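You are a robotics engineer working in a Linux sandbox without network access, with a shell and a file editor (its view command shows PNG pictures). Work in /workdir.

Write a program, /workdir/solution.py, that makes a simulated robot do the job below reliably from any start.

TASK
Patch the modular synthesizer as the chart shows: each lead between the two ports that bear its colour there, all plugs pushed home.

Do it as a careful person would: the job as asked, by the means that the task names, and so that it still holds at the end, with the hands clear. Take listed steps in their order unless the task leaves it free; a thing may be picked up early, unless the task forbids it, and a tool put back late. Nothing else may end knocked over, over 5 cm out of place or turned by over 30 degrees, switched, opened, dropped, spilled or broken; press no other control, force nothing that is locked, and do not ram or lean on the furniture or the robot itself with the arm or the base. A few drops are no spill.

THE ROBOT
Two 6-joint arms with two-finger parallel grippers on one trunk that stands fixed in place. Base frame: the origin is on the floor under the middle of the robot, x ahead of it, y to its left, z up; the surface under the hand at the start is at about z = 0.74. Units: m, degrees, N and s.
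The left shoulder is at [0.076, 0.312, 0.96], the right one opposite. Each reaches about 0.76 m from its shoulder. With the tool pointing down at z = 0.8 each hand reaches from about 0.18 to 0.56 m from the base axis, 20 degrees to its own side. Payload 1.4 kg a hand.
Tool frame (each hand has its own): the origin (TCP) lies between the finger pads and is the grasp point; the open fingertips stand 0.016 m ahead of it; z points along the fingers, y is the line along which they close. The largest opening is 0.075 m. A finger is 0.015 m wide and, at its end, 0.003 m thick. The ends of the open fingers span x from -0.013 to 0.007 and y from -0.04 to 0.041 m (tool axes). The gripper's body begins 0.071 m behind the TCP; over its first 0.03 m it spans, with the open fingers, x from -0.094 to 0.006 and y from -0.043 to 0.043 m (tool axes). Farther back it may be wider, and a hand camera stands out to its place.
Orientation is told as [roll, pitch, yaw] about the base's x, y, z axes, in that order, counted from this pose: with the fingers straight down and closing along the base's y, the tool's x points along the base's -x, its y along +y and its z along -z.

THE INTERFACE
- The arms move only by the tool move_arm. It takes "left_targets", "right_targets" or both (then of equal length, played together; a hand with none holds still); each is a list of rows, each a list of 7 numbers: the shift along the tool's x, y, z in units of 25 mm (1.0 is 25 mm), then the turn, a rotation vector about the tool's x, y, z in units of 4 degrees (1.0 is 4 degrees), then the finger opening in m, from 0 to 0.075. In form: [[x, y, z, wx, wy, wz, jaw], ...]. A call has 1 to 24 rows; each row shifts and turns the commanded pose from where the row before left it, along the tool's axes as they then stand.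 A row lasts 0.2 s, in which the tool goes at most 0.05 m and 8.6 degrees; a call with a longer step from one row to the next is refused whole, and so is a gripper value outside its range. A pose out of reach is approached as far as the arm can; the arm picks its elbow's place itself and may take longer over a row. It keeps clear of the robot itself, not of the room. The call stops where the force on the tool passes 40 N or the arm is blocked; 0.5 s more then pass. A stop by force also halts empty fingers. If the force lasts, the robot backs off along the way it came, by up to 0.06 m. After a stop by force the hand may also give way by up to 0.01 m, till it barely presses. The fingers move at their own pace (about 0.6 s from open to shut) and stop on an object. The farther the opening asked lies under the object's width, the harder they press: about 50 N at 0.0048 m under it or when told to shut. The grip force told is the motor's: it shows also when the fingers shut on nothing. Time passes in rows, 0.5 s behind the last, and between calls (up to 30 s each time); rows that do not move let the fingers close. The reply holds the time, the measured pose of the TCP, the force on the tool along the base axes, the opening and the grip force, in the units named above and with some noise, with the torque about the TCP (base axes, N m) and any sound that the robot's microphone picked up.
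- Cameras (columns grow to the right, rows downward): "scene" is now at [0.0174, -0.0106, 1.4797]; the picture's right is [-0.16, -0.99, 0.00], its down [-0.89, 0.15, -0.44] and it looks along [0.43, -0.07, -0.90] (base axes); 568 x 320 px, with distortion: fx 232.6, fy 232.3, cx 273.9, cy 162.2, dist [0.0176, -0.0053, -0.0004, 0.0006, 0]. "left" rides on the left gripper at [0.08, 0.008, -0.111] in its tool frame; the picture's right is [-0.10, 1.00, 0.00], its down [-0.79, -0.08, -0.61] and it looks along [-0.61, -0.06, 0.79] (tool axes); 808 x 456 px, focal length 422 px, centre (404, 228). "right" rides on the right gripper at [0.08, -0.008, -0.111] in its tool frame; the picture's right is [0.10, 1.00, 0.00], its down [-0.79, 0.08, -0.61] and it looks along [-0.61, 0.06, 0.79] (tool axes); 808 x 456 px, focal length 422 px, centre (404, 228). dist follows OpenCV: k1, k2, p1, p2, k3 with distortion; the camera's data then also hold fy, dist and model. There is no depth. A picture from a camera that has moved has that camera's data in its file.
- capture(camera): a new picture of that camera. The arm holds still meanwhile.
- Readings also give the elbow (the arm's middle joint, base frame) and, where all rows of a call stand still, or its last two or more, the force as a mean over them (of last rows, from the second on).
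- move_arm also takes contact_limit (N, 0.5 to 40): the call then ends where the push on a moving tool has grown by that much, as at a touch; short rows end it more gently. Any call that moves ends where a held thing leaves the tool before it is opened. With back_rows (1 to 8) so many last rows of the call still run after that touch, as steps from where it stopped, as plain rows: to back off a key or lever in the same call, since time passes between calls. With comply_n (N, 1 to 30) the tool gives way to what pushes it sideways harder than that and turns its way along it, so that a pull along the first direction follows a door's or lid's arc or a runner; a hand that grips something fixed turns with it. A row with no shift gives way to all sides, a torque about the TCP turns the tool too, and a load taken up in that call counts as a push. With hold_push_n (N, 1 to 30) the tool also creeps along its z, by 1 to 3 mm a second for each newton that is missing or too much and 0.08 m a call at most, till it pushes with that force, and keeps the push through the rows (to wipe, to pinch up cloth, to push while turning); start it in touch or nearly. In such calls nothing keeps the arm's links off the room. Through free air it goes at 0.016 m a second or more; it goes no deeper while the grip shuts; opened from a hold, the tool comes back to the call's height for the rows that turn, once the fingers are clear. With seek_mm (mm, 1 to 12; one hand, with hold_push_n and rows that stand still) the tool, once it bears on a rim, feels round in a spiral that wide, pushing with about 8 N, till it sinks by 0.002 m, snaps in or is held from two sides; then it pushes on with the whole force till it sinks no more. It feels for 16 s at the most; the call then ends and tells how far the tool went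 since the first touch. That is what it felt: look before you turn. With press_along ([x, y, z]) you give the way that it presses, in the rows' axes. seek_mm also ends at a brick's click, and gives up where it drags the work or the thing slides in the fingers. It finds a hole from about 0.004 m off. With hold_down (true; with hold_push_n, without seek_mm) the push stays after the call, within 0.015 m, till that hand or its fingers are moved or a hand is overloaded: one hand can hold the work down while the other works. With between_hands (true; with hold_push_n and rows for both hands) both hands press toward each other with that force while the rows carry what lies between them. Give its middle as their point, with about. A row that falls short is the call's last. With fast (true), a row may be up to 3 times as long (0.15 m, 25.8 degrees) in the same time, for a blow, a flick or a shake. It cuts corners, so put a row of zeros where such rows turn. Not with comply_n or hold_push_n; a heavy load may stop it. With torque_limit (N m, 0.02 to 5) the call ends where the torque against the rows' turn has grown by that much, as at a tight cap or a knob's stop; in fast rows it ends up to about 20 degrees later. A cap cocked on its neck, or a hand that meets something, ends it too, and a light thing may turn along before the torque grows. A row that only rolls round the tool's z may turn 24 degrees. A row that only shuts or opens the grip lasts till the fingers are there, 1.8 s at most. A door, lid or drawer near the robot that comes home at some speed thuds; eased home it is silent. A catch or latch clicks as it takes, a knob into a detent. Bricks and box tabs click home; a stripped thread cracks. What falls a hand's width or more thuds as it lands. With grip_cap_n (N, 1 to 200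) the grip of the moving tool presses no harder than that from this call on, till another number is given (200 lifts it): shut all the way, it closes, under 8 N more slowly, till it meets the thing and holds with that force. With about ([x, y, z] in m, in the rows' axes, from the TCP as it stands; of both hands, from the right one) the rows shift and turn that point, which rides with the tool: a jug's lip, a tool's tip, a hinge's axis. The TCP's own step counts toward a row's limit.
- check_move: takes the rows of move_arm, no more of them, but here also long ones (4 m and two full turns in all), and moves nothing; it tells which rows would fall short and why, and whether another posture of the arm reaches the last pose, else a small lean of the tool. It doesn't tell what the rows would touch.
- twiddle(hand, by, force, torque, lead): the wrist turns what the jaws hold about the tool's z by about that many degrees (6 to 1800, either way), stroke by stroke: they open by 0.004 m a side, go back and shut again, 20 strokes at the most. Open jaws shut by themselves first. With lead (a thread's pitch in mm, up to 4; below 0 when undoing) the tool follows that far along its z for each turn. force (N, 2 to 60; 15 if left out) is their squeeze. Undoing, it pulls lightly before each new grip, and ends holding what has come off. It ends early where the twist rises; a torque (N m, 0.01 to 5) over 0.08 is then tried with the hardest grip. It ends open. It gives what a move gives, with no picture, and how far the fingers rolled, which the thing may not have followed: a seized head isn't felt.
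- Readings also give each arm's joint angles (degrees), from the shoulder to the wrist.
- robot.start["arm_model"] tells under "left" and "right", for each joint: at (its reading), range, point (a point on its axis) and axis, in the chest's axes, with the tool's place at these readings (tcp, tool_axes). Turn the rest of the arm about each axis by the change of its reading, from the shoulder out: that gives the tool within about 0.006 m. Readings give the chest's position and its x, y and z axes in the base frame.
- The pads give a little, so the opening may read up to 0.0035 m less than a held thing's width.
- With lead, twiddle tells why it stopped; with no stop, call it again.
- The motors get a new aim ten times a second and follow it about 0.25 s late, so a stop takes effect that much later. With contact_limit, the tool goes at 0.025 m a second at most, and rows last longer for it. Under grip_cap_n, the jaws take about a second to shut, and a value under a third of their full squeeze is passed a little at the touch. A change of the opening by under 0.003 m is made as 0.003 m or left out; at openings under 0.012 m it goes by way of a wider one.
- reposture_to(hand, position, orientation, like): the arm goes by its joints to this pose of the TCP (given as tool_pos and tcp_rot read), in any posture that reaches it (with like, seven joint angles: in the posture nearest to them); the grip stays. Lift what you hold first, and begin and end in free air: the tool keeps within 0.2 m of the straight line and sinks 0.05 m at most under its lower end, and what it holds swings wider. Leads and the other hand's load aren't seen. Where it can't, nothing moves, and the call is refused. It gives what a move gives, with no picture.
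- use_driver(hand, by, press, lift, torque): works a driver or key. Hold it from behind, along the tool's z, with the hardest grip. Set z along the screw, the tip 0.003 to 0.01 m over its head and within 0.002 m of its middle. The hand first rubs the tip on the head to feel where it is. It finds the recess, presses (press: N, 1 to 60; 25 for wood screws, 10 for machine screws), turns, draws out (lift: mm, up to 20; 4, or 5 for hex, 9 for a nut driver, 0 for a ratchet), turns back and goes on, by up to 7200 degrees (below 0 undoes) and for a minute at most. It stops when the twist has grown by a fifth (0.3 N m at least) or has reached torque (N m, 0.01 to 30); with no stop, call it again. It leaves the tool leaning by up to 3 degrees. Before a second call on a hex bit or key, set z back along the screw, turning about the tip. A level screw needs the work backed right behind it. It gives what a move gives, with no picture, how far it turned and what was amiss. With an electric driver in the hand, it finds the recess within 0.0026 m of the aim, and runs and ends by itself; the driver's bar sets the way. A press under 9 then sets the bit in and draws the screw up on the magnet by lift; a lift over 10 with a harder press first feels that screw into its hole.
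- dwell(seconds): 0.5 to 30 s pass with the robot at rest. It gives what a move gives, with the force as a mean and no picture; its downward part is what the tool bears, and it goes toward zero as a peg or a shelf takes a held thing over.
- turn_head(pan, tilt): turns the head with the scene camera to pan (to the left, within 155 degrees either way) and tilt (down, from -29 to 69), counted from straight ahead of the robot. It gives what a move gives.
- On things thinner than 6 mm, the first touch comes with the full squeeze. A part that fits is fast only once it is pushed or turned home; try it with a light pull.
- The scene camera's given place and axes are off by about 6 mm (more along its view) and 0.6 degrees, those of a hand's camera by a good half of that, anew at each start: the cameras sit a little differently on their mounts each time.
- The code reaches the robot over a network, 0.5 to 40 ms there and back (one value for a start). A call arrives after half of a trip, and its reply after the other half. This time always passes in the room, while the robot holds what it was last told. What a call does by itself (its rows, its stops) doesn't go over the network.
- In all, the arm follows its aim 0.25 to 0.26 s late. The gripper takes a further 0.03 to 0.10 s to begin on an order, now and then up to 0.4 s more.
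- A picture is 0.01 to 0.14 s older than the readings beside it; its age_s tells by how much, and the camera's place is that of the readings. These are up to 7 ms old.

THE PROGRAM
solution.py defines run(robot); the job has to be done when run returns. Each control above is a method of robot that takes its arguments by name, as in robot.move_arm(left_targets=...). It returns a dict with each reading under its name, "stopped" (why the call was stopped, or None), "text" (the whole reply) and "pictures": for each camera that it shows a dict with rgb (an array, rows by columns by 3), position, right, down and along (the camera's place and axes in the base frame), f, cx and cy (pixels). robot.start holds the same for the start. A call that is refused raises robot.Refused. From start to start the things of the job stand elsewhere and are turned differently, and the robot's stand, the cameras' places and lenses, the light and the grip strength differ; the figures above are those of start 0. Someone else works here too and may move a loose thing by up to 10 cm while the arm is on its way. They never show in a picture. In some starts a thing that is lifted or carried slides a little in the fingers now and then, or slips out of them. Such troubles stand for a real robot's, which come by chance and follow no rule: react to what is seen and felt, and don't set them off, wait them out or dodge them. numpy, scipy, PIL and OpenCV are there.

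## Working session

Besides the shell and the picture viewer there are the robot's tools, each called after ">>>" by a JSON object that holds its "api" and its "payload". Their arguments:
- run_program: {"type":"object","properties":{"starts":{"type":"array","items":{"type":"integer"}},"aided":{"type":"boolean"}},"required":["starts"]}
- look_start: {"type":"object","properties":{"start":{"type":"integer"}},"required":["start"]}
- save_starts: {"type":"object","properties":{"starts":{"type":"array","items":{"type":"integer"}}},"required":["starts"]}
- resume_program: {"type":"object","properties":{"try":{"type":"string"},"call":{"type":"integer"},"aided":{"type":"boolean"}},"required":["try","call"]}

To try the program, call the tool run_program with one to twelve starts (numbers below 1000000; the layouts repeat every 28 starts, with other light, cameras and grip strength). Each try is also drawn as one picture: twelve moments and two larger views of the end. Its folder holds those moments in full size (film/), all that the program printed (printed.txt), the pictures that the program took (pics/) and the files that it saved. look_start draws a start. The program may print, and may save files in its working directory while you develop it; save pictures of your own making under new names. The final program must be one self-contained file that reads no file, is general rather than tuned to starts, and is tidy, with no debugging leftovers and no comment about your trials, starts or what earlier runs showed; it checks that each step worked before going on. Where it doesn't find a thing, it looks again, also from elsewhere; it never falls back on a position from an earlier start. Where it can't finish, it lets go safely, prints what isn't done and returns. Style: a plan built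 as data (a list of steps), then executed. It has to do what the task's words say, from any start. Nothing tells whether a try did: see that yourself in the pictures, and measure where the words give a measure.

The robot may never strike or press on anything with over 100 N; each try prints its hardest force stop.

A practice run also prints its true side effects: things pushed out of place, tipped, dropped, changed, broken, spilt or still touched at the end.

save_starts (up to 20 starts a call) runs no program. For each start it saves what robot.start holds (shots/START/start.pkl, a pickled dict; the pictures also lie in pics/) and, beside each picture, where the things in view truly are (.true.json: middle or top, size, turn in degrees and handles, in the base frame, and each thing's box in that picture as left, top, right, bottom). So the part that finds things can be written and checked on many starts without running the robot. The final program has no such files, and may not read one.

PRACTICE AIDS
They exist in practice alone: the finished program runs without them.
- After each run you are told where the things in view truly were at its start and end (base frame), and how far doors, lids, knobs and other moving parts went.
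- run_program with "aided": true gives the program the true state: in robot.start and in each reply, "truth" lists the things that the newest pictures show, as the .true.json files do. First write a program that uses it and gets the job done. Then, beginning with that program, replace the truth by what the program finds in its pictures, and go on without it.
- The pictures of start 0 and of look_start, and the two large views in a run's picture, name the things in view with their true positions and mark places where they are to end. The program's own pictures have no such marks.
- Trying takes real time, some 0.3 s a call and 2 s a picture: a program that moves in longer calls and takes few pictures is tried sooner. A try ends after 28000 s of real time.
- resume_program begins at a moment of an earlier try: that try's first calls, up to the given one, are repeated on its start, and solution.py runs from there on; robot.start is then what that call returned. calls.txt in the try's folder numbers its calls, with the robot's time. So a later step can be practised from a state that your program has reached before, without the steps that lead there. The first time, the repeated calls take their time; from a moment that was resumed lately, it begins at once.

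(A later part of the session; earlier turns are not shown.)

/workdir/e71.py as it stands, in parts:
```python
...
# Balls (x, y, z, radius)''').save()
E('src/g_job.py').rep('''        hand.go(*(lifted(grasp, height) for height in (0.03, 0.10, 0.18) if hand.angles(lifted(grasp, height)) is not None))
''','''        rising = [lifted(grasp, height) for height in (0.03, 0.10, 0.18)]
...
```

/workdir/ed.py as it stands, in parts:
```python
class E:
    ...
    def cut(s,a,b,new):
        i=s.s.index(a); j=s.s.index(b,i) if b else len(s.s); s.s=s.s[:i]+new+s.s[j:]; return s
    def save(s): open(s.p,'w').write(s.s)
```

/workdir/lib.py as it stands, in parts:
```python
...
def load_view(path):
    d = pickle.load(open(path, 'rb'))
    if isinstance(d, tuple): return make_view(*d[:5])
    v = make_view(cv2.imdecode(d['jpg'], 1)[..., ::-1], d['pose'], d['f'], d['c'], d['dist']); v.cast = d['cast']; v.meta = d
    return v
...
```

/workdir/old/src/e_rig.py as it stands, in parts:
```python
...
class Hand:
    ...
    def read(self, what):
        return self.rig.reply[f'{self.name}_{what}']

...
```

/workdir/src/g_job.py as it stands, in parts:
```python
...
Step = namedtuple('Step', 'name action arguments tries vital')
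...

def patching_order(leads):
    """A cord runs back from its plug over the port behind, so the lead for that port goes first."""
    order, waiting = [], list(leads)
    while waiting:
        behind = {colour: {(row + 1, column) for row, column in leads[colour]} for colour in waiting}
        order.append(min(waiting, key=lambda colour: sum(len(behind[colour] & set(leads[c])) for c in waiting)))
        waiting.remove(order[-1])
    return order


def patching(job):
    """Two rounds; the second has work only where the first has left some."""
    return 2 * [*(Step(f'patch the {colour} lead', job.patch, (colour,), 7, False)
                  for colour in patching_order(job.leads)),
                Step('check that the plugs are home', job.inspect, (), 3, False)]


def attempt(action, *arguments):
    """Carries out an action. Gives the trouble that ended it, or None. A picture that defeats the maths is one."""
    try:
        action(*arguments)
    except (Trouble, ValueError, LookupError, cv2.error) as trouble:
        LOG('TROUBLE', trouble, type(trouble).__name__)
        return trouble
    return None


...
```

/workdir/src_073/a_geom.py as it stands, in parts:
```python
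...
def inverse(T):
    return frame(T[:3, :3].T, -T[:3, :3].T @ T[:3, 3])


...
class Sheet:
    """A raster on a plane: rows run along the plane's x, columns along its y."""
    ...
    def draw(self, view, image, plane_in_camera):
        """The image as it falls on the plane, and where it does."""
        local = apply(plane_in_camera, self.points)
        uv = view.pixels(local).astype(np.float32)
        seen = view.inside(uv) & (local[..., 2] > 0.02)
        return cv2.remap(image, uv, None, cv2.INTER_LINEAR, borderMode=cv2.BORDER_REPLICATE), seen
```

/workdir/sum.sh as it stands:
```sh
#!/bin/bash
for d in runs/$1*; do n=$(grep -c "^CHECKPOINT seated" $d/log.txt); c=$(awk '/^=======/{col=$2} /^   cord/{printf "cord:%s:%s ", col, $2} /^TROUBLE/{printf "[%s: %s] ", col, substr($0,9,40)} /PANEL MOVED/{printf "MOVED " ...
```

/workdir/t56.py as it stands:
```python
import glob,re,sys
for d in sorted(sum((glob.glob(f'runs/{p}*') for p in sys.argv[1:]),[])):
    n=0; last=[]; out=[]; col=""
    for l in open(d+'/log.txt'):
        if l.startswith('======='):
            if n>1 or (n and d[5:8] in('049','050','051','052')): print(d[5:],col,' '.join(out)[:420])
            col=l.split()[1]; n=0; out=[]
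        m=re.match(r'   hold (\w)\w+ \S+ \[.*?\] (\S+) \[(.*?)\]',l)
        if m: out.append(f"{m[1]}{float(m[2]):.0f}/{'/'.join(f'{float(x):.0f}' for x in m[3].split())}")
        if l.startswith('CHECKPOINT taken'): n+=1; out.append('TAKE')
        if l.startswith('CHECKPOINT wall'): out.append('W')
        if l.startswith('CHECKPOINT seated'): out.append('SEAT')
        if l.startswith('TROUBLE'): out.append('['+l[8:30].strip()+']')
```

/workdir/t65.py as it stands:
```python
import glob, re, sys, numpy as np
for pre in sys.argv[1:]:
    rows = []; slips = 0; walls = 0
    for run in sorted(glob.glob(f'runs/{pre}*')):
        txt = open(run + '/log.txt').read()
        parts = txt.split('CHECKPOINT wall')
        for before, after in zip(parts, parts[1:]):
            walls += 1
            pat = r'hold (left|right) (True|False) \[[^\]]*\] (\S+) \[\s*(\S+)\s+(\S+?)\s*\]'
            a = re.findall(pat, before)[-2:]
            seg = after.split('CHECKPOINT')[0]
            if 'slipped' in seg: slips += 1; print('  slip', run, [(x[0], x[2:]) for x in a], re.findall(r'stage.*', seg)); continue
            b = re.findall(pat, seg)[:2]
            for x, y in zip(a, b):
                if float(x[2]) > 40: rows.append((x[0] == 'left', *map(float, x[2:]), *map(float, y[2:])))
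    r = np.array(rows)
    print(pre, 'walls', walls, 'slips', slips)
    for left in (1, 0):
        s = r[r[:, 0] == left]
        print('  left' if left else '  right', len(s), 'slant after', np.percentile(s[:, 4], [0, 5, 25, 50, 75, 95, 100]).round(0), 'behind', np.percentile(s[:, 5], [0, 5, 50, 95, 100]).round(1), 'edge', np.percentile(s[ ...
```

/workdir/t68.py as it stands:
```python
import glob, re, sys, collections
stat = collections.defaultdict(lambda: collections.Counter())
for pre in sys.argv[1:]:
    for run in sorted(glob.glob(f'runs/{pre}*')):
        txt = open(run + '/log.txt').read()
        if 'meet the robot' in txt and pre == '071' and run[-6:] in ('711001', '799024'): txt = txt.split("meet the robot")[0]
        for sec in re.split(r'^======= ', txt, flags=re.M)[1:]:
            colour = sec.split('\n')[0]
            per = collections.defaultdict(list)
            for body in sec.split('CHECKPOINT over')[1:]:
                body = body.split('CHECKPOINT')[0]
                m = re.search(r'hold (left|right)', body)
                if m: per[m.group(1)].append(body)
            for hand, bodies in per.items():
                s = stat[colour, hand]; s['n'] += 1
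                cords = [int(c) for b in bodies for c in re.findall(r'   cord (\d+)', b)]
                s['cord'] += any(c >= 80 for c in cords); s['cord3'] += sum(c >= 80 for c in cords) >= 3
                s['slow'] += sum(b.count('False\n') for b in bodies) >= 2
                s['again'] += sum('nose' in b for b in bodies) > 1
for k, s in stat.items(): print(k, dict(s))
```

View /workdir/view/a.png

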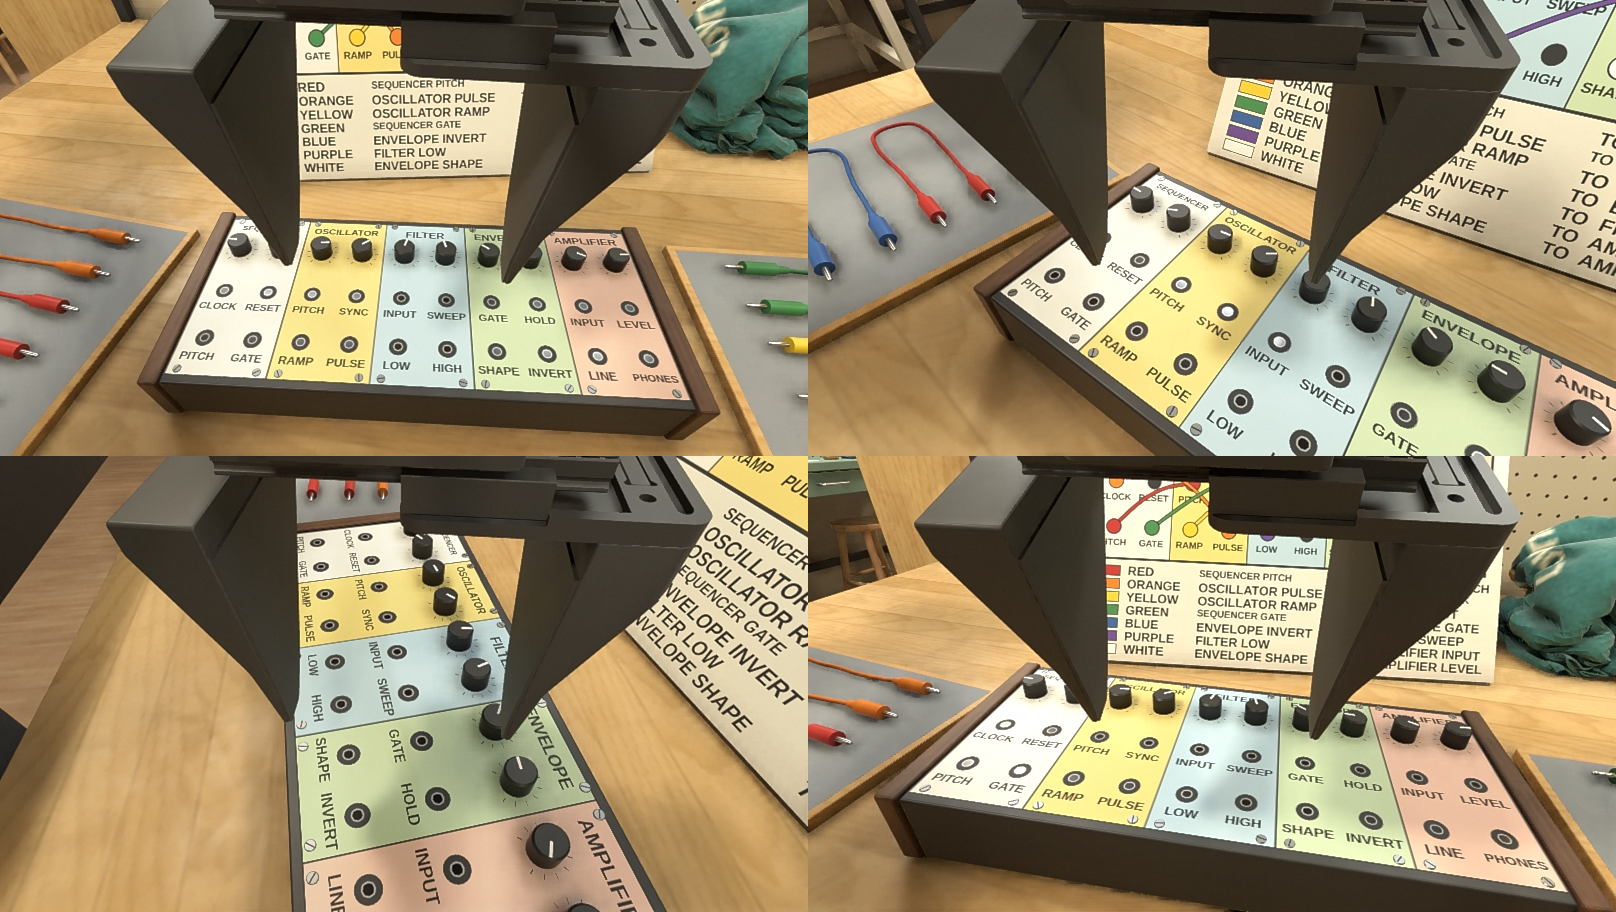

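>>> {"api": "run_program", "payload": {"starts": [952000,966001,980003,994004,10006,24010,38011,52012,66018,80019,94023,122021]}}

```text
start 952000: the program ran to its end; ended at 806 s after 668 calls; force stops 0; side effects: none; picture: runs/074_start952000/film.png
truly, at the start (base frame, m): red patch lead middle [0.325, 0.353, 0.751]; red plug middle [0.306, 0.256, 0.754], turned 31.0 degrees; red plug middle [0.344, 0.256, 0.754], turned 89.0 degrees; orange patch lead middle [0.398, 0.353, 0.751]; orange plug middle [0.378, 0.256, 0.754], turned 38.0 degrees; orange plug middle [0.416, 0.256, 0.754], turned 161.0 degrees; yellow patch lead middle [0.36, -0.352, 0.751]; yellow plug middle [0.34, -0.256, 0.754], turned 92.0 degrees; yellow plug middle [0.378, -0.256, 0.754], turned 144.0 degrees; green patch lead middle [0.43, -0.352, 0.751]; green plug middle [0.41, -0.255, 0.754], turned 165.0 degrees; green plug middle [0.448, -0.255, 0.754], turned 21.0 degrees; blue patch lead middle [0.254, 0.353, 0.751]; blue plug middle [0.234, 0.256, 0.754], turned 37.0 degrees; blue plug middle [0.272, 0.256, 0.754], turned 50.0 degrees; purple patch lead middle [0.22, -0.353, 0.751]
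truly, at the end (base frame, m): red patch lead middle [0.391, 0.132, 0.862]; red plug middle [0.364, 0.074, 0.799], turned 132.0 degrees; red plug middle [0.333, 0.138, 0.799], turned 129.0 degrees; orange patch lead middle [0.361, 0.091, 0.822]; orange plug middle [0.369, 0.135, 0.799], turned 125.0 degrees; orange plug middle [0.325, 0.047, 0.799], turned 103.0 degrees; yellow patch lead middle [0.375, 0.032, 0.819]; yellow plug middle [0.358, 0.014, 0.799], turned 62.0 degrees; yellow plug middle [0.328, 0.077, 0.799], turned 67.0 degrees; green patch lead middle [0.375, 0.02, 0.835]; green plug middle [0.354, -0.047, 0.799], turned 44.0 degrees; green plug middle [0.33, 0.108, 0.799], turned 88.0 degrees; blue patch lead middle [0.387, -0.058, 0.823]; blue plug middle [0.315, -0.075, 0.799], turned 114.0 degrees; blue plug middle [0.356, -0.017, 0.799], turned 135.0 degrees; purple patch lead middle [0.386, -0.04, 0.842]

start 966001: the program ran to its end; ended at 799 s after 649 calls; force stops 0; side effects: none; picture: runs/074_start966001/film.png
truly, at the start (base frame, m): red patch lead middle [0.349, 0.317, 0.751]; red plug middle [0.344, 0.219, 0.754], turned 39.0 degrees; red plug middle [0.381, 0.224, 0.754], turned 97.0 degrees; orange patch lead middle [0.421, 0.327, 0.751]; orange plug middle [0.415, 0.229, 0.754], turned 46.0 degrees; orange plug middle [0.453, 0.234, 0.754], turned 169.0 degrees; yellow patch lead middle [0.392, -0.439, 0.751]; yellow plug middle [0.374, -0.343, 0.754], turned 91.0 degrees; yellow plug middle [0.412, -0.343, 0.754], turned 143.0 degrees; green patch lead middle [0.462, -0.44, 0.751]; green plug middle [0.444, -0.343, 0.754], turned 164.0 degrees; green plug middle [0.482, -0.344, 0.754], turned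 20.0 degrees; blue patch lead middle [0.278, 0.308, 0.751]; blue plug middle [0.273, 0.209, 0.754], turned 46.0 degrees; blue plug middle [0.31, 0.214, 0.754], turned 58.0 degrees; purple patch lead middle [0.252, -0.438, 0.751]
truly, at the end (base frame, m): red patch lead middle [0.426, 0.065, 0.822]; red plug middle [0.367, 0.082, 0.799], turned 128.0 degrees; red plug middle [0.399, 0.019, 0.799], turned 83.0 degrees; orange patch lead middle [0.428, 0.026, 0.815]; orange plug middle [0.403, 0.08, 0.799], turned 143.0 degrees; orange plug middle [0.361, -0.009, 0.799], turned 98.0 degrees; yellow patch lead middle [0.415, -0.027, 0.821]; yellow plug middle [0.395, -0.042, 0.799], turned 50.0 degrees; yellow plug middle [0.363, 0.021, 0.799], turned 85.0 degrees; green patch lead middle [0.414, -0.036, 0.837]; green plug middle [0.391, -0.103, 0.799], turned 26.0 degrees; green plug middle [0.365, 0.051, 0.799], turned 103.0 degrees; blue patch lead middle [0.425, -0.112, 0.822]; blue plug middle [0.353, -0.131, 0.799], turned 111.0 degrees; blue plug middle [0.393, -0.073, 0.799], turned 135.0 degrees; purple patch lead middle [0.423, -0.095, 0.842]

start 980003: the program ran to its end; ended at 764 s after 614 calls; force stops 0; side effects: none; picture: runs/074_start980003/film.png
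truly, at the start (base frame, m): red patch lead middle [0.393, 0.347, 0.751]; red plug middle [0.358, 0.255, 0.754], turned 21.0 degrees; red plug middle [0.395, 0.249, 0.754], turned 79.0 degrees; orange patch lead middle [0.465, 0.334, 0.751]; orange plug middle [0.429, 0.242, 0.754], turned 28.0 degrees; orange plug middle [0.466, 0.236, 0.754], turned 151.0 degrees; yellow patch lead middle [0.401, -0.407, 0.751]; yellow plug middle [0.382, -0.311, 0.754], turned 92.0 degrees; yellow plug middle [0.42, -0.311, 0.754], turned 143.0 degrees; green patch lead middle [0.471, -0.407, 0.751]; green plug middle [0.452, -0.31, 0.754], turned 164.0 degrees; green plug middle [0.49, -0.31, 0.754], turned 21.0 degrees; blue patch lead middle [0.323, 0.36, 0.751]; blue plug middle [0.287, 0.268, 0.754], turned 27.0 degrees; blue plug middle [0.324, 0.262, 0.754], turned 39.0 degrees; purple patch lead middle [0.261, -0.407, 0.751]
truly, at the end (base frame, m): red patch lead middle [0.405, 0.054, 0.82]; red plug middle [0.35, 0.074, 0.799], turned 140.0 degrees; red plug middle [0.388, 0.015, 0.799], turned 112.0 degrees; orange patch lead middle [0.389, 0.018, 0.819]; orange plug middle [0.385, 0.076, 0.799], turned 137.0 degrees; orange plug middle [0.354, -0.017, 0.799], turned 102.0 degrees; yellow patch lead middle [0.412, -0.034, 0.824]; yellow plug middle [0.391, -0.046, 0.799], turned 25.0 degrees; yellow plug middle [0.352, 0.013, 0.799], turned 95.0 degrees; green patch lead middle [0.392, -0.047, 0.824]; green plug middle [0.394, -0.107, 0.799], turned 45.0 degrees; green plug middle [0.351, 0.044, 0.799], turned 85.0 degrees; blue patch lead middle [0.43, -0.113, 0.819]; blue plug middle [0.36, -0.139, 0.799], turned 113.0 degrees; blue plug middle [0.393, -0.076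, 0.799], turned 125.0 degrees; purple patch lead middle [0.422, -0.098, 0.84]

start 994004: the program ran to its end; ended at 832 s after 687 calls; force stops 0; side effects: none; picture: runs/074_start994004/film.png
truly, at the start (base frame, m): red patch lead middle [0.339, 0.321, 0.751]; red plug middle [0.352, 0.223, 0.754], turned 50.0 degrees; red plug middle [0.388, 0.236, 0.754], turned 108.0 degrees; orange patch lead middle [0.407, 0.344, 0.751]; orange plug middle [0.42, 0.247, 0.754], turned 57.0 degrees; orange plug middle [0.456, 0.259, 0.754], turned -180.0 degrees; yellow patch lead middle [0.386, -0.451, 0.751]; yellow plug middle [0.375, -0.353, 0.754], turned 87.0 degrees; yellow plug middle [0.413, -0.356, 0.754], turned 139.0 degrees; green patch lead middle [0.456, -0.457, 0.751]; green plug middle [0.444, -0.359, 0.754], turned 160.0 degrees; green plug middle [0.482, -0.362, 0.754], turned 17.0 degrees; blue patch lead middle [0.271, 0.298, 0.751]; blue plug middle [0.284, 0.2, 0.754], turned 56.0 degrees; blue plug middle [0.32, 0.212, 0.754], turned 69.0 degrees; purple patch lead middle [0.246, -0.44, 0.751]
truly, at the end (base frame, m): red patch lead middle [0.391, 0.057, 0.82]; red plug middle [0.337, 0.079, 0.799], turned 133.0 degrees; red plug middle [0.374, 0.019, 0.799], turned 97.0 degrees; orange patch lead middle [0.404, 0.028, 0.815]; orange plug middle [0.372, 0.08, 0.799], turned 143.0 degrees; orange plug middle [0.338, -0.012, 0.799], turned 84.0 degrees; yellow patch lead middle [0.396, -0.03, 0.824]; yellow plug middle [0.375, -0.042, 0.799], turned 31.0 degrees; yellow plug middle [0.338, 0.018, 0.799], turned 87.0 degrees; green patch lead middle [0.379, -0.042, 0.826]; green plug middle [0.376, -0.103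, 0.799], turned 44.0 degrees; green plug middle [0.337, 0.049, 0.799], turned 85.0 degrees; blue patch lead middle [0.41, -0.109, 0.832]; blue plug middle [0.34, -0.134, 0.799], turned 111.0 degrees; blue plug middle [0.375, -0.073, 0.799], turned 117.0 degrees; purple patch lead middle [0.406, -0.093, 0.834]

start 10006: the program ran to its end; ended at 848 s after 675 calls; force stops 0; side effects: none; picture: runs/074_start10006/film.png
truly, at the start (base frame, m): red patch lead middle [0.356, 0.335, 0.751]; red plug middle [0.357, 0.236, 0.754], turned 43.0 degrees; red plug middle [0.394, 0.244, 0.754], turned 101.0 degrees; orange patch lead middle [0.427, 0.35, 0.751]; orange plug middle [0.427, 0.251, 0.754], turned 50.0 degrees; orange plug middle [0.464, 0.259, 0.754], turned 173.0 degrees; yellow patch lead middle [0.385, -0.432, 0.751]; yellow plug middle [0.372, -0.335, 0.754], turned 88.0 degrees; yellow plug middle [0.41, -0.337, 0.754], turned 139.0 degrees; green patch lead middle [0.454, -0.438, 0.751]; green plug middle [0.442, -0.34, 0.754], turned 160.0 degrees; green plug middle [0.48, -0.342, 0.754], turned 17.0 degrees; blue patch lead middle [0.286, 0.321, 0.751]; blue plug middle [0.286, 0.222, 0.754], turned 49.0 degrees; blue plug middle [0.323, 0.23, 0.754], turned 61.0 degrees; purple patch lead middle [0.245, -0.423, 0.751]
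truly, at the end (base frame, m): red patch lead middle [0.384, 0.059, 0.819]; red plug middle [0.33, 0.077, 0.799], turned 157.0 degrees; red plug middle [0.371, 0.019, 0.8], turned 126.0 degrees; orange patch lead middle [0.373, 0.021, 0.816]; orange plug middle [0.366, 0.08, 0.799], turned 147.0 degrees; orange plug middle [0.337, -0.014, 0.799], turned 96.0 degrees; yellow patch lead middle [0.397, -0.03, 0.823]; yellow plug middle [0.376, -0.042, 0.799], turned 44.0 degrees; yellow plug middle [0.335, 0.016, 0.799], turned 85.0 degrees; green patch lead middle [0.375, -0.045, 0.824]; green plug middle [0.38, -0.103, 0.799], turned 46.0 degrees; green plug middle [0.332, 0.046, 0.799], turned 71.0 degrees; blue patch lead middle [0.416, -0.103, 0.823]; blue plug middle [0.347, -0.136, 0.799], turned 112.0 degrees; blue plug middle [0.378, -0.072, 0.799], turned 141.0 degrees; purple patch lead middle [0.409, -0.101, 0.835]

start 24010: the program ran to its end; ended at 765 s after 629 calls; force stops 0; side effects: none; picture: runs/074_start24010/film.png
truly, at the start (base frame, m): red patch lead middle [0.334, 0.328, 0.751]; red plug middle [0.35, 0.231, 0.754], turned 51.0 degrees; red plug middle [0.386, 0.244, 0.754], turned 110.0 degrees; orange patch lead middle [0.402, 0.353, 0.751]; orange plug middle [0.418, 0.256, 0.754], turned 58.0 degrees; orange plug middle [0.453, 0.269, 0.754], turned -179.0 degrees; yellow patch lead middle [0.405, -0.416, 0.751]; yellow plug middle [0.379, -0.321, 0.754], turned 96.0 degrees; yellow plug middle [0.417, -0.319, 0.754], turned 148.0 degrees; green patch lead middle [0.475, -0.411, 0.751]; green plug middle [0.449, -0.316, 0.754], turned 169.0 degrees; green plug middle [0.487, -0.313, 0.754], turned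 25.0 degrees; blue patch lead middle [0.267, 0.304, 0.751]; blue plug middle [0.282, 0.207, 0.754], turned 58.0 degrees; blue plug middle [0.318, 0.22, 0.754], turned 70.0 degrees; purple patch lead middle [0.266, -0.427, 0.751]
truly, at the end (base frame, m): red patch lead middle [0.417, 0.054, 0.82]; red plug middle [0.366, 0.075, 0.799], turned 135.0 degrees; red plug middle [0.403, 0.015, 0.799], turned 111.0 degrees; orange patch lead middle [0.401, 0.033, 0.819]; orange plug middle [0.402, 0.076, 0.799], turned 145.0 degrees; orange plug middle [0.367, -0.016, 0.799], turned 92.0 degrees; yellow patch lead middle [0.425, -0.034, 0.823]; yellow plug middle [0.404, -0.046, 0.799], turned 28.0 degrees; yellow plug middle [0.367, 0.014, 0.799], turned 86.0 degrees; green patch lead middle [0.411, -0.046, 0.826]; green plug middle [0.405, -0.107, 0.799], turned 34.0 degrees; green plug middle [0.367, 0.045, 0.799], turned 84.0 degrees; blue patch lead middle [0.438, -0.119, 0.822]; blue plug middle [0.369, -0.138, 0.799], turned 115.0 degrees; blue plug middle [0.404, -0.077, 0.799], turned 127.0 degrees; purple patch lead middle [0.434, -0.098, 0.842]

start 38011: the program ran to its end; ended at 895 s after 744 calls; force stops 0; side effects: none; picture: runs/074_start38011/film.png
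truly, at the start (base frame, m): red patch lead middle [0.315, 0.354, 0.751]; red plug middle [0.296, 0.258, 0.754], turned 31.0 degrees; red plug middle [0.334, 0.258, 0.754], turned 90.0 degrees; orange patch lead middle [0.387, 0.355, 0.751]; orange plug middle [0.368, 0.258, 0.754], turned 38.0 degrees; orange plug middle [0.406, 0.258, 0.754], turned 161.0 degrees; yellow patch lead middle [0.342, -0.362, 0.751]; yellow plug middle [0.33, -0.265, 0.754], turned 88.0 degrees; yellow plug middle [0.368, -0.267, 0.754], turned 139.0 degrees; green patch lead middle [0.412, -0.367, 0.751]; green plug middle [0.4, -0.269, 0.754], turned 160.0 degrees; green plug middle [0.438, -0.272, 0.754], turned 17.0 degrees; blue patch lead middle [0.243, 0.355, 0.751]; blue plug middle [0.224, 0.258, 0.754], turned 38.0 degrees; blue plug middle [0.262, 0.258, 0.754], turned 50.0 degrees; purple patch lead middle [0.203, -0.353, 0.751]
truly, at the end (base frame, m): red patch lead middle [0.317, 0.139, 0.857]; red plug middle [0.3, 0.077, 0.799], turned 145.0 degrees; red plug middle [0.257, 0.133, 0.799], turned 138.0 degrees; orange patch lead middle [0.328, 0.086, 0.816]; orange plug middle [0.292, 0.138, 0.799], turned 135.0 degrees; orange plug middle [0.268, 0.042, 0.799], turned 101.0 degrees; yellow patch lead middle [0.329, 0.029, 0.823]; yellow plug middle [0.308, 0.017, 0.799], turned 47.0 degrees; yellow plug middle [0.265, 0.073, 0.799], turned 89.0 degrees; green patch lead middle [0.305, 0.014, 0.822]; green plug middle [0.316, -0.044, 0.799], turned 47.0 degrees; green plug middle [0.261, 0.103, 0.799], turned 104.0 degrees; blue patch lead middle [0.352, -0.046, 0.824]; blue plug middle [0.284, -0.079, 0.799], turned 114.0 degrees; blue plug middle [0.312,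 -0.014, 0.799], turned 155.0 degrees; purple patch lead middle [0.345, -0.043, 0.825]

start 52012: the program ran to its end; ended at 799 s after 647 calls; force stops 0; side effects: none; picture: runs/074_start52012/film.png
truly, at the start (base frame, m): red patch lead middle [0.377, 0.273, 0.751]; red plug middle [0.352, 0.178, 0.754], turned 27.0 degrees; red plug middle [0.39, 0.175, 0.754], turned 85.0 degrees; orange patch lead middle [0.45, 0.268, 0.751]; orange plug middle [0.424, 0.173, 0.754], turned 34.0 degrees; orange plug middle [0.462, 0.17, 0.754], turned 157.0 degrees; yellow patch lead middle [0.374, -0.494, 0.751]; yellow plug middle [0.363, -0.396, 0.754], turned 87.0 degrees; yellow plug middle [0.401, -0.399, 0.754], turned 139.0 degrees; green patch lead middle [0.444, -0.5, 0.751]; green plug middle [0.433, -0.402, 0.754], turned 160.0 degrees; green plug middle [0.471, -0.405, 0.754], turned 16.0 degrees; blue patch lead middle [0.306, 0.278, 0.751]; blue plug middle [0.28, 0.183, 0.754], turned 34.0 degrees; blue plug middle [0.318, 0.18, 0.754], turned 46.0 degrees; purple patch lead middle [0.235, -0.482, 0.751]
truly, at the end (base frame, m): red patch lead middle [0.402, 0.003, 0.82]; red plug middle [0.349, 0.027, 0.799], turned 135.0 degrees; red plug middle [0.383, -0.035, 0.799], turned 96.0 degrees; orange patch lead middle [0.406, -0.023, 0.817]; orange plug middle [0.385, 0.026, 0.799], turned 134.0 degrees; orange plug middle [0.346, -0.065, 0.799], turned 100.0 degrees; yellow patch lead middle [0.404, -0.084, 0.823]; yellow plug middle [0.381, -0.096, 0.799], turned 45.0 degrees; yellow plug middle [0.347, -0.034, 0.799], turned 86.0 degrees; green patch lead middle [0.383, -0.097, 0.825]; green plug middle [0.38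, -0.157, 0.799], turned 29.0 degrees; green plug middle [0.348, -0.004, 0.799], turned 84.0 degrees; blue patch lead middle [0.413, -0.158, 0.813]; blue plug middle [0.342, -0.187, 0.799], turned 114.0 degrees; blue plug middle [0.38, -0.127, 0.799], turned 154.0 degrees; purple patch lead middle [0.416, -0.156, 0.832]

start 66018: the program ran to its end; ended at 864 s after 707 calls; force stops 0; side effects: none; picture: runs/074_start66018/film.png
truly, at the start (base frame, m): red patch lead middle [0.363, 0.323, 0.751]; red plug middle [0.358, 0.225, 0.754], turned 40.0 degrees; red plug middle [0.396, 0.23, 0.754], turned 98.0 degrees; orange patch lead middle [0.435, 0.334, 0.751]; orange plug middle [0.43, 0.235, 0.754], turned 47.0 degrees; orange plug middle [0.467, 0.24, 0.754], turned 170.0 degrees; yellow patch lead middle [0.408, -0.451, 0.751]; yellow plug middle [0.39, -0.355, 0.754], turned 92.0 degrees; yellow plug middle [0.428, -0.355, 0.754], turned 143.0 degrees; green patch lead middle [0.478, -0.452, 0.751]; green plug middle [0.46, -0.355, 0.754], turned 164.0 degrees; blue patch lead middle [0.292, 0.313, 0.751]; blue plug middle [0.287, 0.215, 0.754], turned 46.0 degrees; blue plug middle [0.325, 0.22, 0.754], turned 58.0 degrees; purple patch lead middle [0.268, -0.451, 0.751]; purple plug middle [0.25, -0.355, 0.754], turned 92.0 degrees
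truly, at the end (base frame, m): red patch lead middle [0.373, 0.071, 0.818]; red plug middle [0.321, 0.094, 0.799], turned 150.0 degrees; red plug middle [0.36, 0.034, 0.799], turned 69.0 degrees; orange patch lead middle [0.374, 0.047, 0.819]; orange plug middle [0.357, 0.095, 0.799], turned 147.0 degrees; orange plug middle [0.325, 0.002, 0.799], turned 93.0 degrees; yellow patch lead middle [0.382, -0.013, 0.823]; yellow plug middle [0.363, -0.026, 0.799], turned 47.0 degrees; yellow plug middle [0.324, 0.033, 0.799], turned 86.0 degrees; green patch lead middle [0.369, -0.026, 0.826]; green plug middle [0.366, -0.087, 0.799], turned 31.0 degrees; green plug middle [0.322, 0.063, 0.799], turned 87.0 degrees; blue patch lead middle [0.401, -0.089, 0.821]; blue plug middle [0.331, -0.12, 0.799], turned 116.0 degrees; blue plug middle [0.364, -0.057, 0.799], turned 137.0 degrees; purple patch lead middle [0.398, -0.082, 0.838]

start 80019: the program ran to its end; ended at 873 s after 746 calls; force stops 0; side effects: none; picture: runs/074_start80019/film.png
truly, at the start (base frame, m): red patch lead middle [0.369, 0.322, 0.751]; red plug middle [0.344, 0.227, 0.754], turned 28.0 degrees; red plug middle [0.382, 0.225, 0.754], turned 86.0 degrees; orange patch lead middle [0.442, 0.318, 0.751]; orange plug middle [0.416, 0.222, 0.754], turned 34.0 degrees; orange plug middle [0.454, 0.22, 0.754], turned 158.0 degrees; yellow patch lead middle [0.401, -0.413, 0.751]; yellow plug middle [0.38, -0.317, 0.754], turned 93.0 degrees; yellow plug middle [0.418, -0.317, 0.754], turned 144.0 degrees; green patch lead middle [0.471, -0.413, 0.751]; green plug middle [0.45, -0.316, 0.754], turned 165.0 degrees; green plug middle [0.488, -0.315, 0.754], turned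 22.0 degrees; blue patch lead middle [0.298, 0.327, 0.751]; blue plug middle [0.272, 0.232, 0.754], turned 34.0 degrees; blue plug middle [0.31, 0.23, 0.754], turned 46.0 degrees; purple patch lead middle [0.261, -0.416, 0.751]
truly, at the end (base frame, m): red patch lead middle [0.408, 0.072, 0.82]; red plug middle [0.354, 0.093, 0.799], turned 148.0 degrees; red plug middle [0.391, 0.033, 0.799], turned 96.0 degrees; orange patch lead middle [0.402, 0.051, 0.818]; orange plug middle [0.389, 0.094, 0.799], turned 134.0 degrees; orange plug middle [0.356, 0.002, 0.799], turned 105.0 degrees; yellow patch lead middle [0.379, -0.028, 0.817]; yellow plug middle [0.393, -0.028, 0.799], turned 43.0 degrees; yellow plug middle [0.355, 0.032, 0.799], turned 51.0 degrees; green patch lead middle [0.396, -0.031, 0.827]; green plug middle [0.394, -0.089, 0.799], turned 29.0 degrees; green plug middle [0.354, 0.062, 0.799], turned 84.0 degrees; blue patch lead middle [0.429, -0.096, 0.826]; blue plug middle [0.359, -0.121, 0.799], turned 113.0 degrees; blue plug middle [0.394, -0.059, 0.799], turned 125.0 degrees; purple patch lead middle [0.425, -0.081, 0.832]

start 94023: the program ran to its end; ended at 1056 s after 893 calls; force stops 0; side effects: none; picture: runs/074_start94023/film.png
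truly, at the start (base frame, m): red patch lead middle [0.37, 0.339, 0.751]; red plug middle [0.355, 0.242, 0.754], turned 34.0 degrees; red plug middle [0.393, 0.244, 0.754], turned 92.0 degrees; orange patch lead middle [0.443, 0.342, 0.751]; orange plug middle [0.427, 0.245, 0.754], turned 41.0 degrees; orange plug middle [0.465, 0.246, 0.754], turned 164.0 degrees; yellow patch lead middle [0.391, -0.398, 0.751]; yellow plug middle [0.376, -0.301, 0.754], turned 90.0 degrees; yellow plug middle [0.414, -0.302, 0.754], turned 141.0 degrees; green patch lead middle [0.461, -0.401, 0.751]; green plug middle [0.446, -0.304, 0.754], turned 162.0 degrees; green plug middle [0.484, -0.305, 0.754], turned 19.0 degrees; blue patch lead middle [0.299, 0.337, 0.751]; blue plug middle [0.283, 0.239, 0.754], turned 40.0 degrees; blue plug middle [0.321, 0.241, 0.754], turned 52.0 degrees; purple patch lead middle [0.251, -0.393, 0.751]
truly, at the end (base frame, m): red patch lead middle [0.402, 0.052, 0.813]; red plug middle [0.351, 0.086, 0.799], turned 153.0 degrees; red plug middle [0.393, 0.029, 0.799], turned 94.0 degrees; orange patch lead middle [0.415, 0.042, 0.814]; orange plug middle [0.387, 0.09, 0.799], turned 145.0 degrees; orange plug middle [0.361, -0.005, 0.799], turned 95.0 degrees; yellow patch lead middle [0.4, -0.029, 0.817]; yellow plug middle [0.4, -0.032, 0.799], turned 45.0 degrees; yellow plug middle [0.357, 0.025, 0.799], turned 84.0 degrees; green patch lead middle [0.4, -0.033, 0.825]; green plug middle [0.407, -0.092, 0.799], turned 37.0 degrees; green plug middle [0.354, 0.055, 0.799], turned 87.0 degrees; blue patch lead middle [0.439, -0.101, 0.822]; blue plug middle [0.374, -0.127, 0.799], turned 133.0 degrees; blue plug middle [0.403, -0.062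, 0.799], turned 136.0 degrees; purple patch lead middle [0.436, -0.083, 0.84]

start 122021: the program ran to its end; ended at 767 s after 641 calls; force stops 0; side effects: none; picture: runs/074_start122021/film.png
truly, at the start (base frame, m): red patch lead middle [0.365, 0.304, 0.751]; red plug middle [0.346, 0.208, 0.754], turned 31.0 degrees; red plug middle [0.384, 0.208, 0.754], turned 90.0 degrees; orange patch lead middle [0.437, 0.305, 0.751]; orange plug middle [0.418, 0.208, 0.754], turned 38.0 degrees; orange plug middle [0.456, 0.208, 0.754], turned 161.0 degrees; yellow patch lead middle [0.381, -0.44, 0.751]; yellow plug middle [0.367, -0.342, 0.754], turned 88.0 degrees; yellow plug middle [0.405, -0.345, 0.754], turned 140.0 degrees; green patch lead middle [0.45, -0.444, 0.751]; green plug middle [0.437, -0.346, 0.754], turned 161.0 degrees; green plug middle [0.475, -0.349, 0.754], turned 18.0 degrees; blue patch lead middle [0.293, 0.305, 0.751]; blue plug middle [0.274, 0.208, 0.754], turned 38.0 degrees; blue plug middle [0.312, 0.208, 0.754], turned 50.0 degrees; purple patch lead middle [0.241, -0.432, 0.751]
truly, at the end (base frame, m): red patch lead middle [0.39, 0.072, 0.819]; red plug middle [0.334, 0.092, 0.799], turned 137.0 degrees; red plug middle [0.374, 0.034, 0.799], turned 96.0 degrees; orange patch lead middle [0.381, 0.049, 0.82]; orange plug middle [0.37, 0.095, 0.799], turned 152.0 degrees; orange plug middle [0.34, 0.001, 0.799], turned 89.0 degrees; yellow patch lead middle [0.397, -0.014, 0.823]; yellow plug middle [0.377, -0.027, 0.799], turned 35.0 degrees; yellow plug middle [0.338, 0.031, 0.799], turned 86.0 degrees; green patch lead middle [0.385, -0.027, 0.825]; green plug middle [0.381, -0.088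, 0.799], turned 36.0 degrees; green plug middle [0.336, 0.062, 0.799], turned 85.0 degrees; blue patch lead middle [0.415, -0.094, 0.819]; blue plug middle [0.347, -0.121, 0.799], turned 111.0 degrees; blue plug middle [0.379, -0.058, 0.799], turned 130.0 degrees; purple patch lead middle [0.412, -0.08, 0.834]
```

```bash
cd /workdir; cp -r src src_074; ./sum.sh 074; python3 t68.py 074; python3 t56.py 074; python3 t42.py 074; python3 t65.py 074
```

```text
074_start10006 seats=14 taken=7 wall=7 nose=16 cord:red:395 cord:red:382 cord:red:397 MOVED MOVED cord:red:65  faults {} 0  
074_start122021 seats=14 taken=7 wall=7 nose=0 cord:red:276 cord:red:291 cord:red:179 cord:yellow:274 cord:yellow:80 cord:yellow:348  faults {} 0  
074_start24010 seats=14 taken=7 wall=7 nose=4 cord:red:383 cord:red:388 cord:red:378  faults {} 0  
074_start38011 seats=14 taken=7 wall=11 nose=12 cord:red:35 cord:red:137 cord:red:131 cord:red:70 cord:red:297 cord:red:299 cord:red:385 cord:blue:117 cord:blue:123 cord:blue:97  faults {} 0  
074_start52012 seats=14 taken=7 wall=8 nose=0 cord:red:363 cord:red:374 cord:red:312  faults {} 0  
074_start66018 seats=14 taken=8 wall=7 nose=4 [read: the chart cannot be read Trouble] cord:red:371 cord:red:370 cord:red:370 cord:yellow:203 cord:yellow:264  faults {} 0  
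074_start80019 seats=14 taken=7 wall=7 nose=13 cord:red:364 cord:red:371 cord:red:339 cord:yellow:41 cord:yellow:273 cord:yellow:131 cord:yellow:314 cord:yellow:321 cord:yellow:33 cord:yellow:188 cord:yellow:125 cord:blue:186 cord:blue:149 cord:blue:254  faults {} 0  
074_start94023 seats=16 taken=8 wall=7 nose=10 cord:red:301 cord:red:341 cord:red:335 [red: the panel is not to be seen Trouble] MOVED pop cord:red:231 cord:red:265 [red: the plug has slid in the fingers Trouble] pop cord:red:555 cord:red:510 cord:red:533 cord:red:269 cord:red:197 cord:red:257 cord:blue:125 cord:blue:80 cord:blue:107  faults {} 0  
074_start952000 seats=14 taken=7 wall=7 nose=8 cord:red:302 cord:red:315 cord:red:279 cord:yellow:68 cord:yellow:307 cord:yellow:316 cord:yellow:371  faults {} 0  
074_start966001 seats=14 taken=7 wall=7 nose=0 cord:red:274 cord:red:338 cord:red:363  faults {} 0  
074_start980003 seats=14 taken=7 wall=7 nose=7 cord:red:374 cord:red:379 cord:red:376 MOVED cord:red:46  faults {} 0  
074_start994004 seats=15 taken=7 wall=7 nose=0 cord:red:365 cord:red:346 [red: the plug has slid in the fingers Trouble] pop cord:red:371 cord:red:346 cord:red:343  faults {} 0  
('orange', 'left') {'n': 12, 'cord': 0, 'cord3': 0, 'slow': 0, 'again': 0}
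('orange', 'right') {'n': 12, 'cord': 0, 'cord3': 0, 'slow': 0, 'again': 0}
('red', 'left') {'n': 12, 'cord': 0, 'cord3': 0, 'slow': 0, 'again': 2}
('red', 'right') {'n': 12, 'cord': 12, 'cord3': 12, 'slow': 5, 'again': 5}
('yellow', 'left') {'n': 12, 'cord': 4, 'cord3': 3, 'slow': 3, 'again': 3}
('yellow', 'right') {'n': 12, 'cord': 1, 'cord3': 0, 'slow': 2, 'again': 1}
('green', 'left') {'n': 12, 'cord': 0, 'cord3': 0, 'slow': 0, 'again': 0}
('green', 'right') {'n': 12, 'cord': 0, 'cord3': 0, 'slow': 0, 'again': 0}
('blue', 'left') {'n': 12, 'cord': 3, 'cord3': 3, 'slow': 0, 'again': 0}
('blue', 'right') {'n': 12, 'cord': 0, 'cord3': 0, 'slow': 0, 'again': 0}
('purple', 'left') {'n': 12, 'cord': 0, 'cord3': 0, 'slow': 0, 'again': 0}
('purple', 'right') {'n': 12, 'cord': 0, 'cord3': 0, 'slow': 0, 'again': 0}
('white', 'left') {'n': 12, 'cord': 0, 'cord3': 0, 'slow': 0, 'again': 0}
('white', 'right') {'n': 12, 'cord': 0, 'cord3': 0, 'slow': 0, 'again': 0}
074_start66018 red TAKE l56/14/0 r60/12/-3 W l18/15/2 r26/10/2 TAKE l18/15/2 r28/15/-6 l19/15/2 SEAT r28/15/-6 r26/14/-6 r27/15/-6 SEAT
074_start94023 red TAKE l56/14/1 r58/15/-4 W l22/15/3 r27/13/0 l22/15/3 SEAT r28/13/0 r28/13/0 r28/13/0 [the panel is not to be] l17/16/0 r26/13/0 l16/16/-0 SEAT r26/13/0 r26/13/0 r26/13/0 [the plug has slid in t] l17/16/1 r25/13/-0 TAKE l16/16/1 r17/16/-0 l16/16/0 SEAT r17/16/-0 r18/16/-1 r18/16/-1 r17/14/-1 r17/14/-1 r17/14/-1 SEAT
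184
0 12 6 first 1.0 any 1.0 lat 1.6
12 18 39 first 1.0 any 1.0 lat 4.0
18 22 57 first 0.91 any 0.96 lat 5.6
22 26 51 first 0.92 any 0.92 lat 7.1
26 30 11 first 0.91 any 0.91 lat 9.1
074_start10006 red right 20.3 0.9 cord 397 seek 0 stops 0 False [-0.8, -6.1, -7.1, -8.2] [-2.9, -2.6, 23.7]
074_start10006 red right 22.2 0.5 cord 0 seek 0 stops 0 False [2.8, -3.4, -5.4, -7.0, -6.4, -6.5, -5.8, -2.4] [-6.3, -5.8, 23.4]
074_start10006 red right 19.6 -0.2 cord 65 seek 0 stops 0 True [0.3, -4.3, -5.2, -6.1, -6.9] [-2.7, -3.2, 25.1]
074_start24010 red right 19.0 1.9 cord 378 seek 0 stops 0 False [6.4, 2.2, 0.8, 1.3] [-2.9, -2.9, 24.2]
074_start38011 red right 21.6 -0.9 cord 35 seek 0 stops 0 False [-0.5, -5.6, -5.8, -7.4] [-4.3, -4.3, 23.8]
074_start38011 red right 22.5 -1.4 cord 70 seek 0 stops 0 False [0.2, -5.0, -5.4, -6.5, -6.1, -6.0, -5.9, -1.5] [-2.6, -3.0, 23.4]
074_start66018 yellow left 28.0 1.8 cord 0 seek 0 stops 0 False [0.6, -3.2, -3.5, -5.0] [-7.0, 7.5, 24.7]
074_start80019 yellow left 23.0 -0.3 cord 41 seek 1 stops 0 False [2.2, 0.3, -4.2, -4.2, -5.7] [-5.6, 4.8, 24.6]
074_start80019 yellow left 24.1 -0.5 cord 314 seek 0 stops 0 False [-0.2, -4.6, -4.7, -6.0, -5.8, -6.1, -5.5, -2.3] [-5.4, 5.4, 23.7]
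074_start94023 red right 28.4 0.4 cord 335 seek 0 stops 0 False [-1.2, -5.9, -6.8, -8.3] [-7.3, -7.7, 24.6]
074_start94023 red right 18.2 -0.7 cord 533 seek 0 stops 0 False [-1.0, -5.6, -6.8, -8.3] [-5.4, -5.0, 24.8]
074_start94023 yellow right 19.1 1.2 cord 0 seek 0 stops 0 True [-0.7, -5.2, -8.4] [-3.6, -3.9, 25.3]
074_start952000 yellow left 25.0 -0.4 cord 68 seek 0 stops 0 False [0.6, -3.4, -3.4, -4.5] [-4.8, 4.7, 22.8]
074_start952000 yellow right 19.1 1.4 cord 0 seek 0 stops 0 False [-1.0, -5.7, -6.8, -8.0] [-3.9, -4.0, 23.8]
074_start980003 red right 25.1 -1.2 cord 376 seek 0 stops 0 False [-0.5, -5.2, -5.8, -7.6] [-4.2, -3.6, 24.4]
074_start980003 red right 21.0 -1.1 cord 46 seek 1 stops 0 True [1.9, -1.2, -5.9, -7.4] [-3.8, -2.6, 23.4]
074 walls 89 slips 0
  left 84 slant after [11. 13. 18. 20. 22. 26. 32.] behind [11.4 12.2 14.  16.3 17.2] edge [-3.9 -2.3  1.3  3.2  4.3]
  right 84 slant after [ 6. 13. 17. 20. 23. 25. 27.] behind [ 9.9 12.2 14.4 16.1 18.2] edge [-3.9 -1.8  1.8  3.1  4.3]
```

```bash
cd /workdir; cat > e1.py <<'E'
from ed import E
e = E('src/g_job.py')
e.cut("def patching_order(leads):", "def attempt(", '''def patching(job):
    """Two rounds; the second has work only where the first has left some."""
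    return 2 * [*(Step(f'patch the {colour} lead', job.patch, (colour,), 7, False) for colour in job.leads),
                Step('check that the plugs are home', job.inspect, (), 3, False)]


''')
e.save()
E
python3 e1.py; cat > t69.py <<'E'
exec(open('lib.py').read())
import sys, re
ims = []
for run in sorted(glob.glob('runs/073*') + glob.glob('runs/071*') + glob.glob('runs/063*'))[:30]:
    f = sorted(glob.glob(run + '/v*_after_orange_left.pkl'))[-1]
    v = load_view(f); P = v.meta['panel']
    sheet = Sheet(-0.04, 0.15, 0.04, 0.19, 0.00075)
    im = sheet.draw(v, v.rgb, inverse(v.pose) @ P)[0]
    im = np.uint8(np.clip(im, 0, 255))[::-1, ::-1, ::-1].copy()
    sec = open(run + '/log.txt').read().split('======= orange')[1].split('CHECKPOINT seated')[0]
    cv2.putText(im, run[-6:] + ' F%d' % len(re.findall('nose.*False', sec)), (4, 14), 0, .5, (0, 255, 0), 2)
    ims.append(np.pad(im, ((0, 2), (0, 2), (0, 0))))
while len(ims) % 8: ims.append(0 * ims[0])
cv2.imwrite('view/a.png', np.vstack([np.hstack(ims[i:i + 8]) for i in range(0, len(ims), 8)]))
E
python3 t69.py
```

```text
(no output)
```

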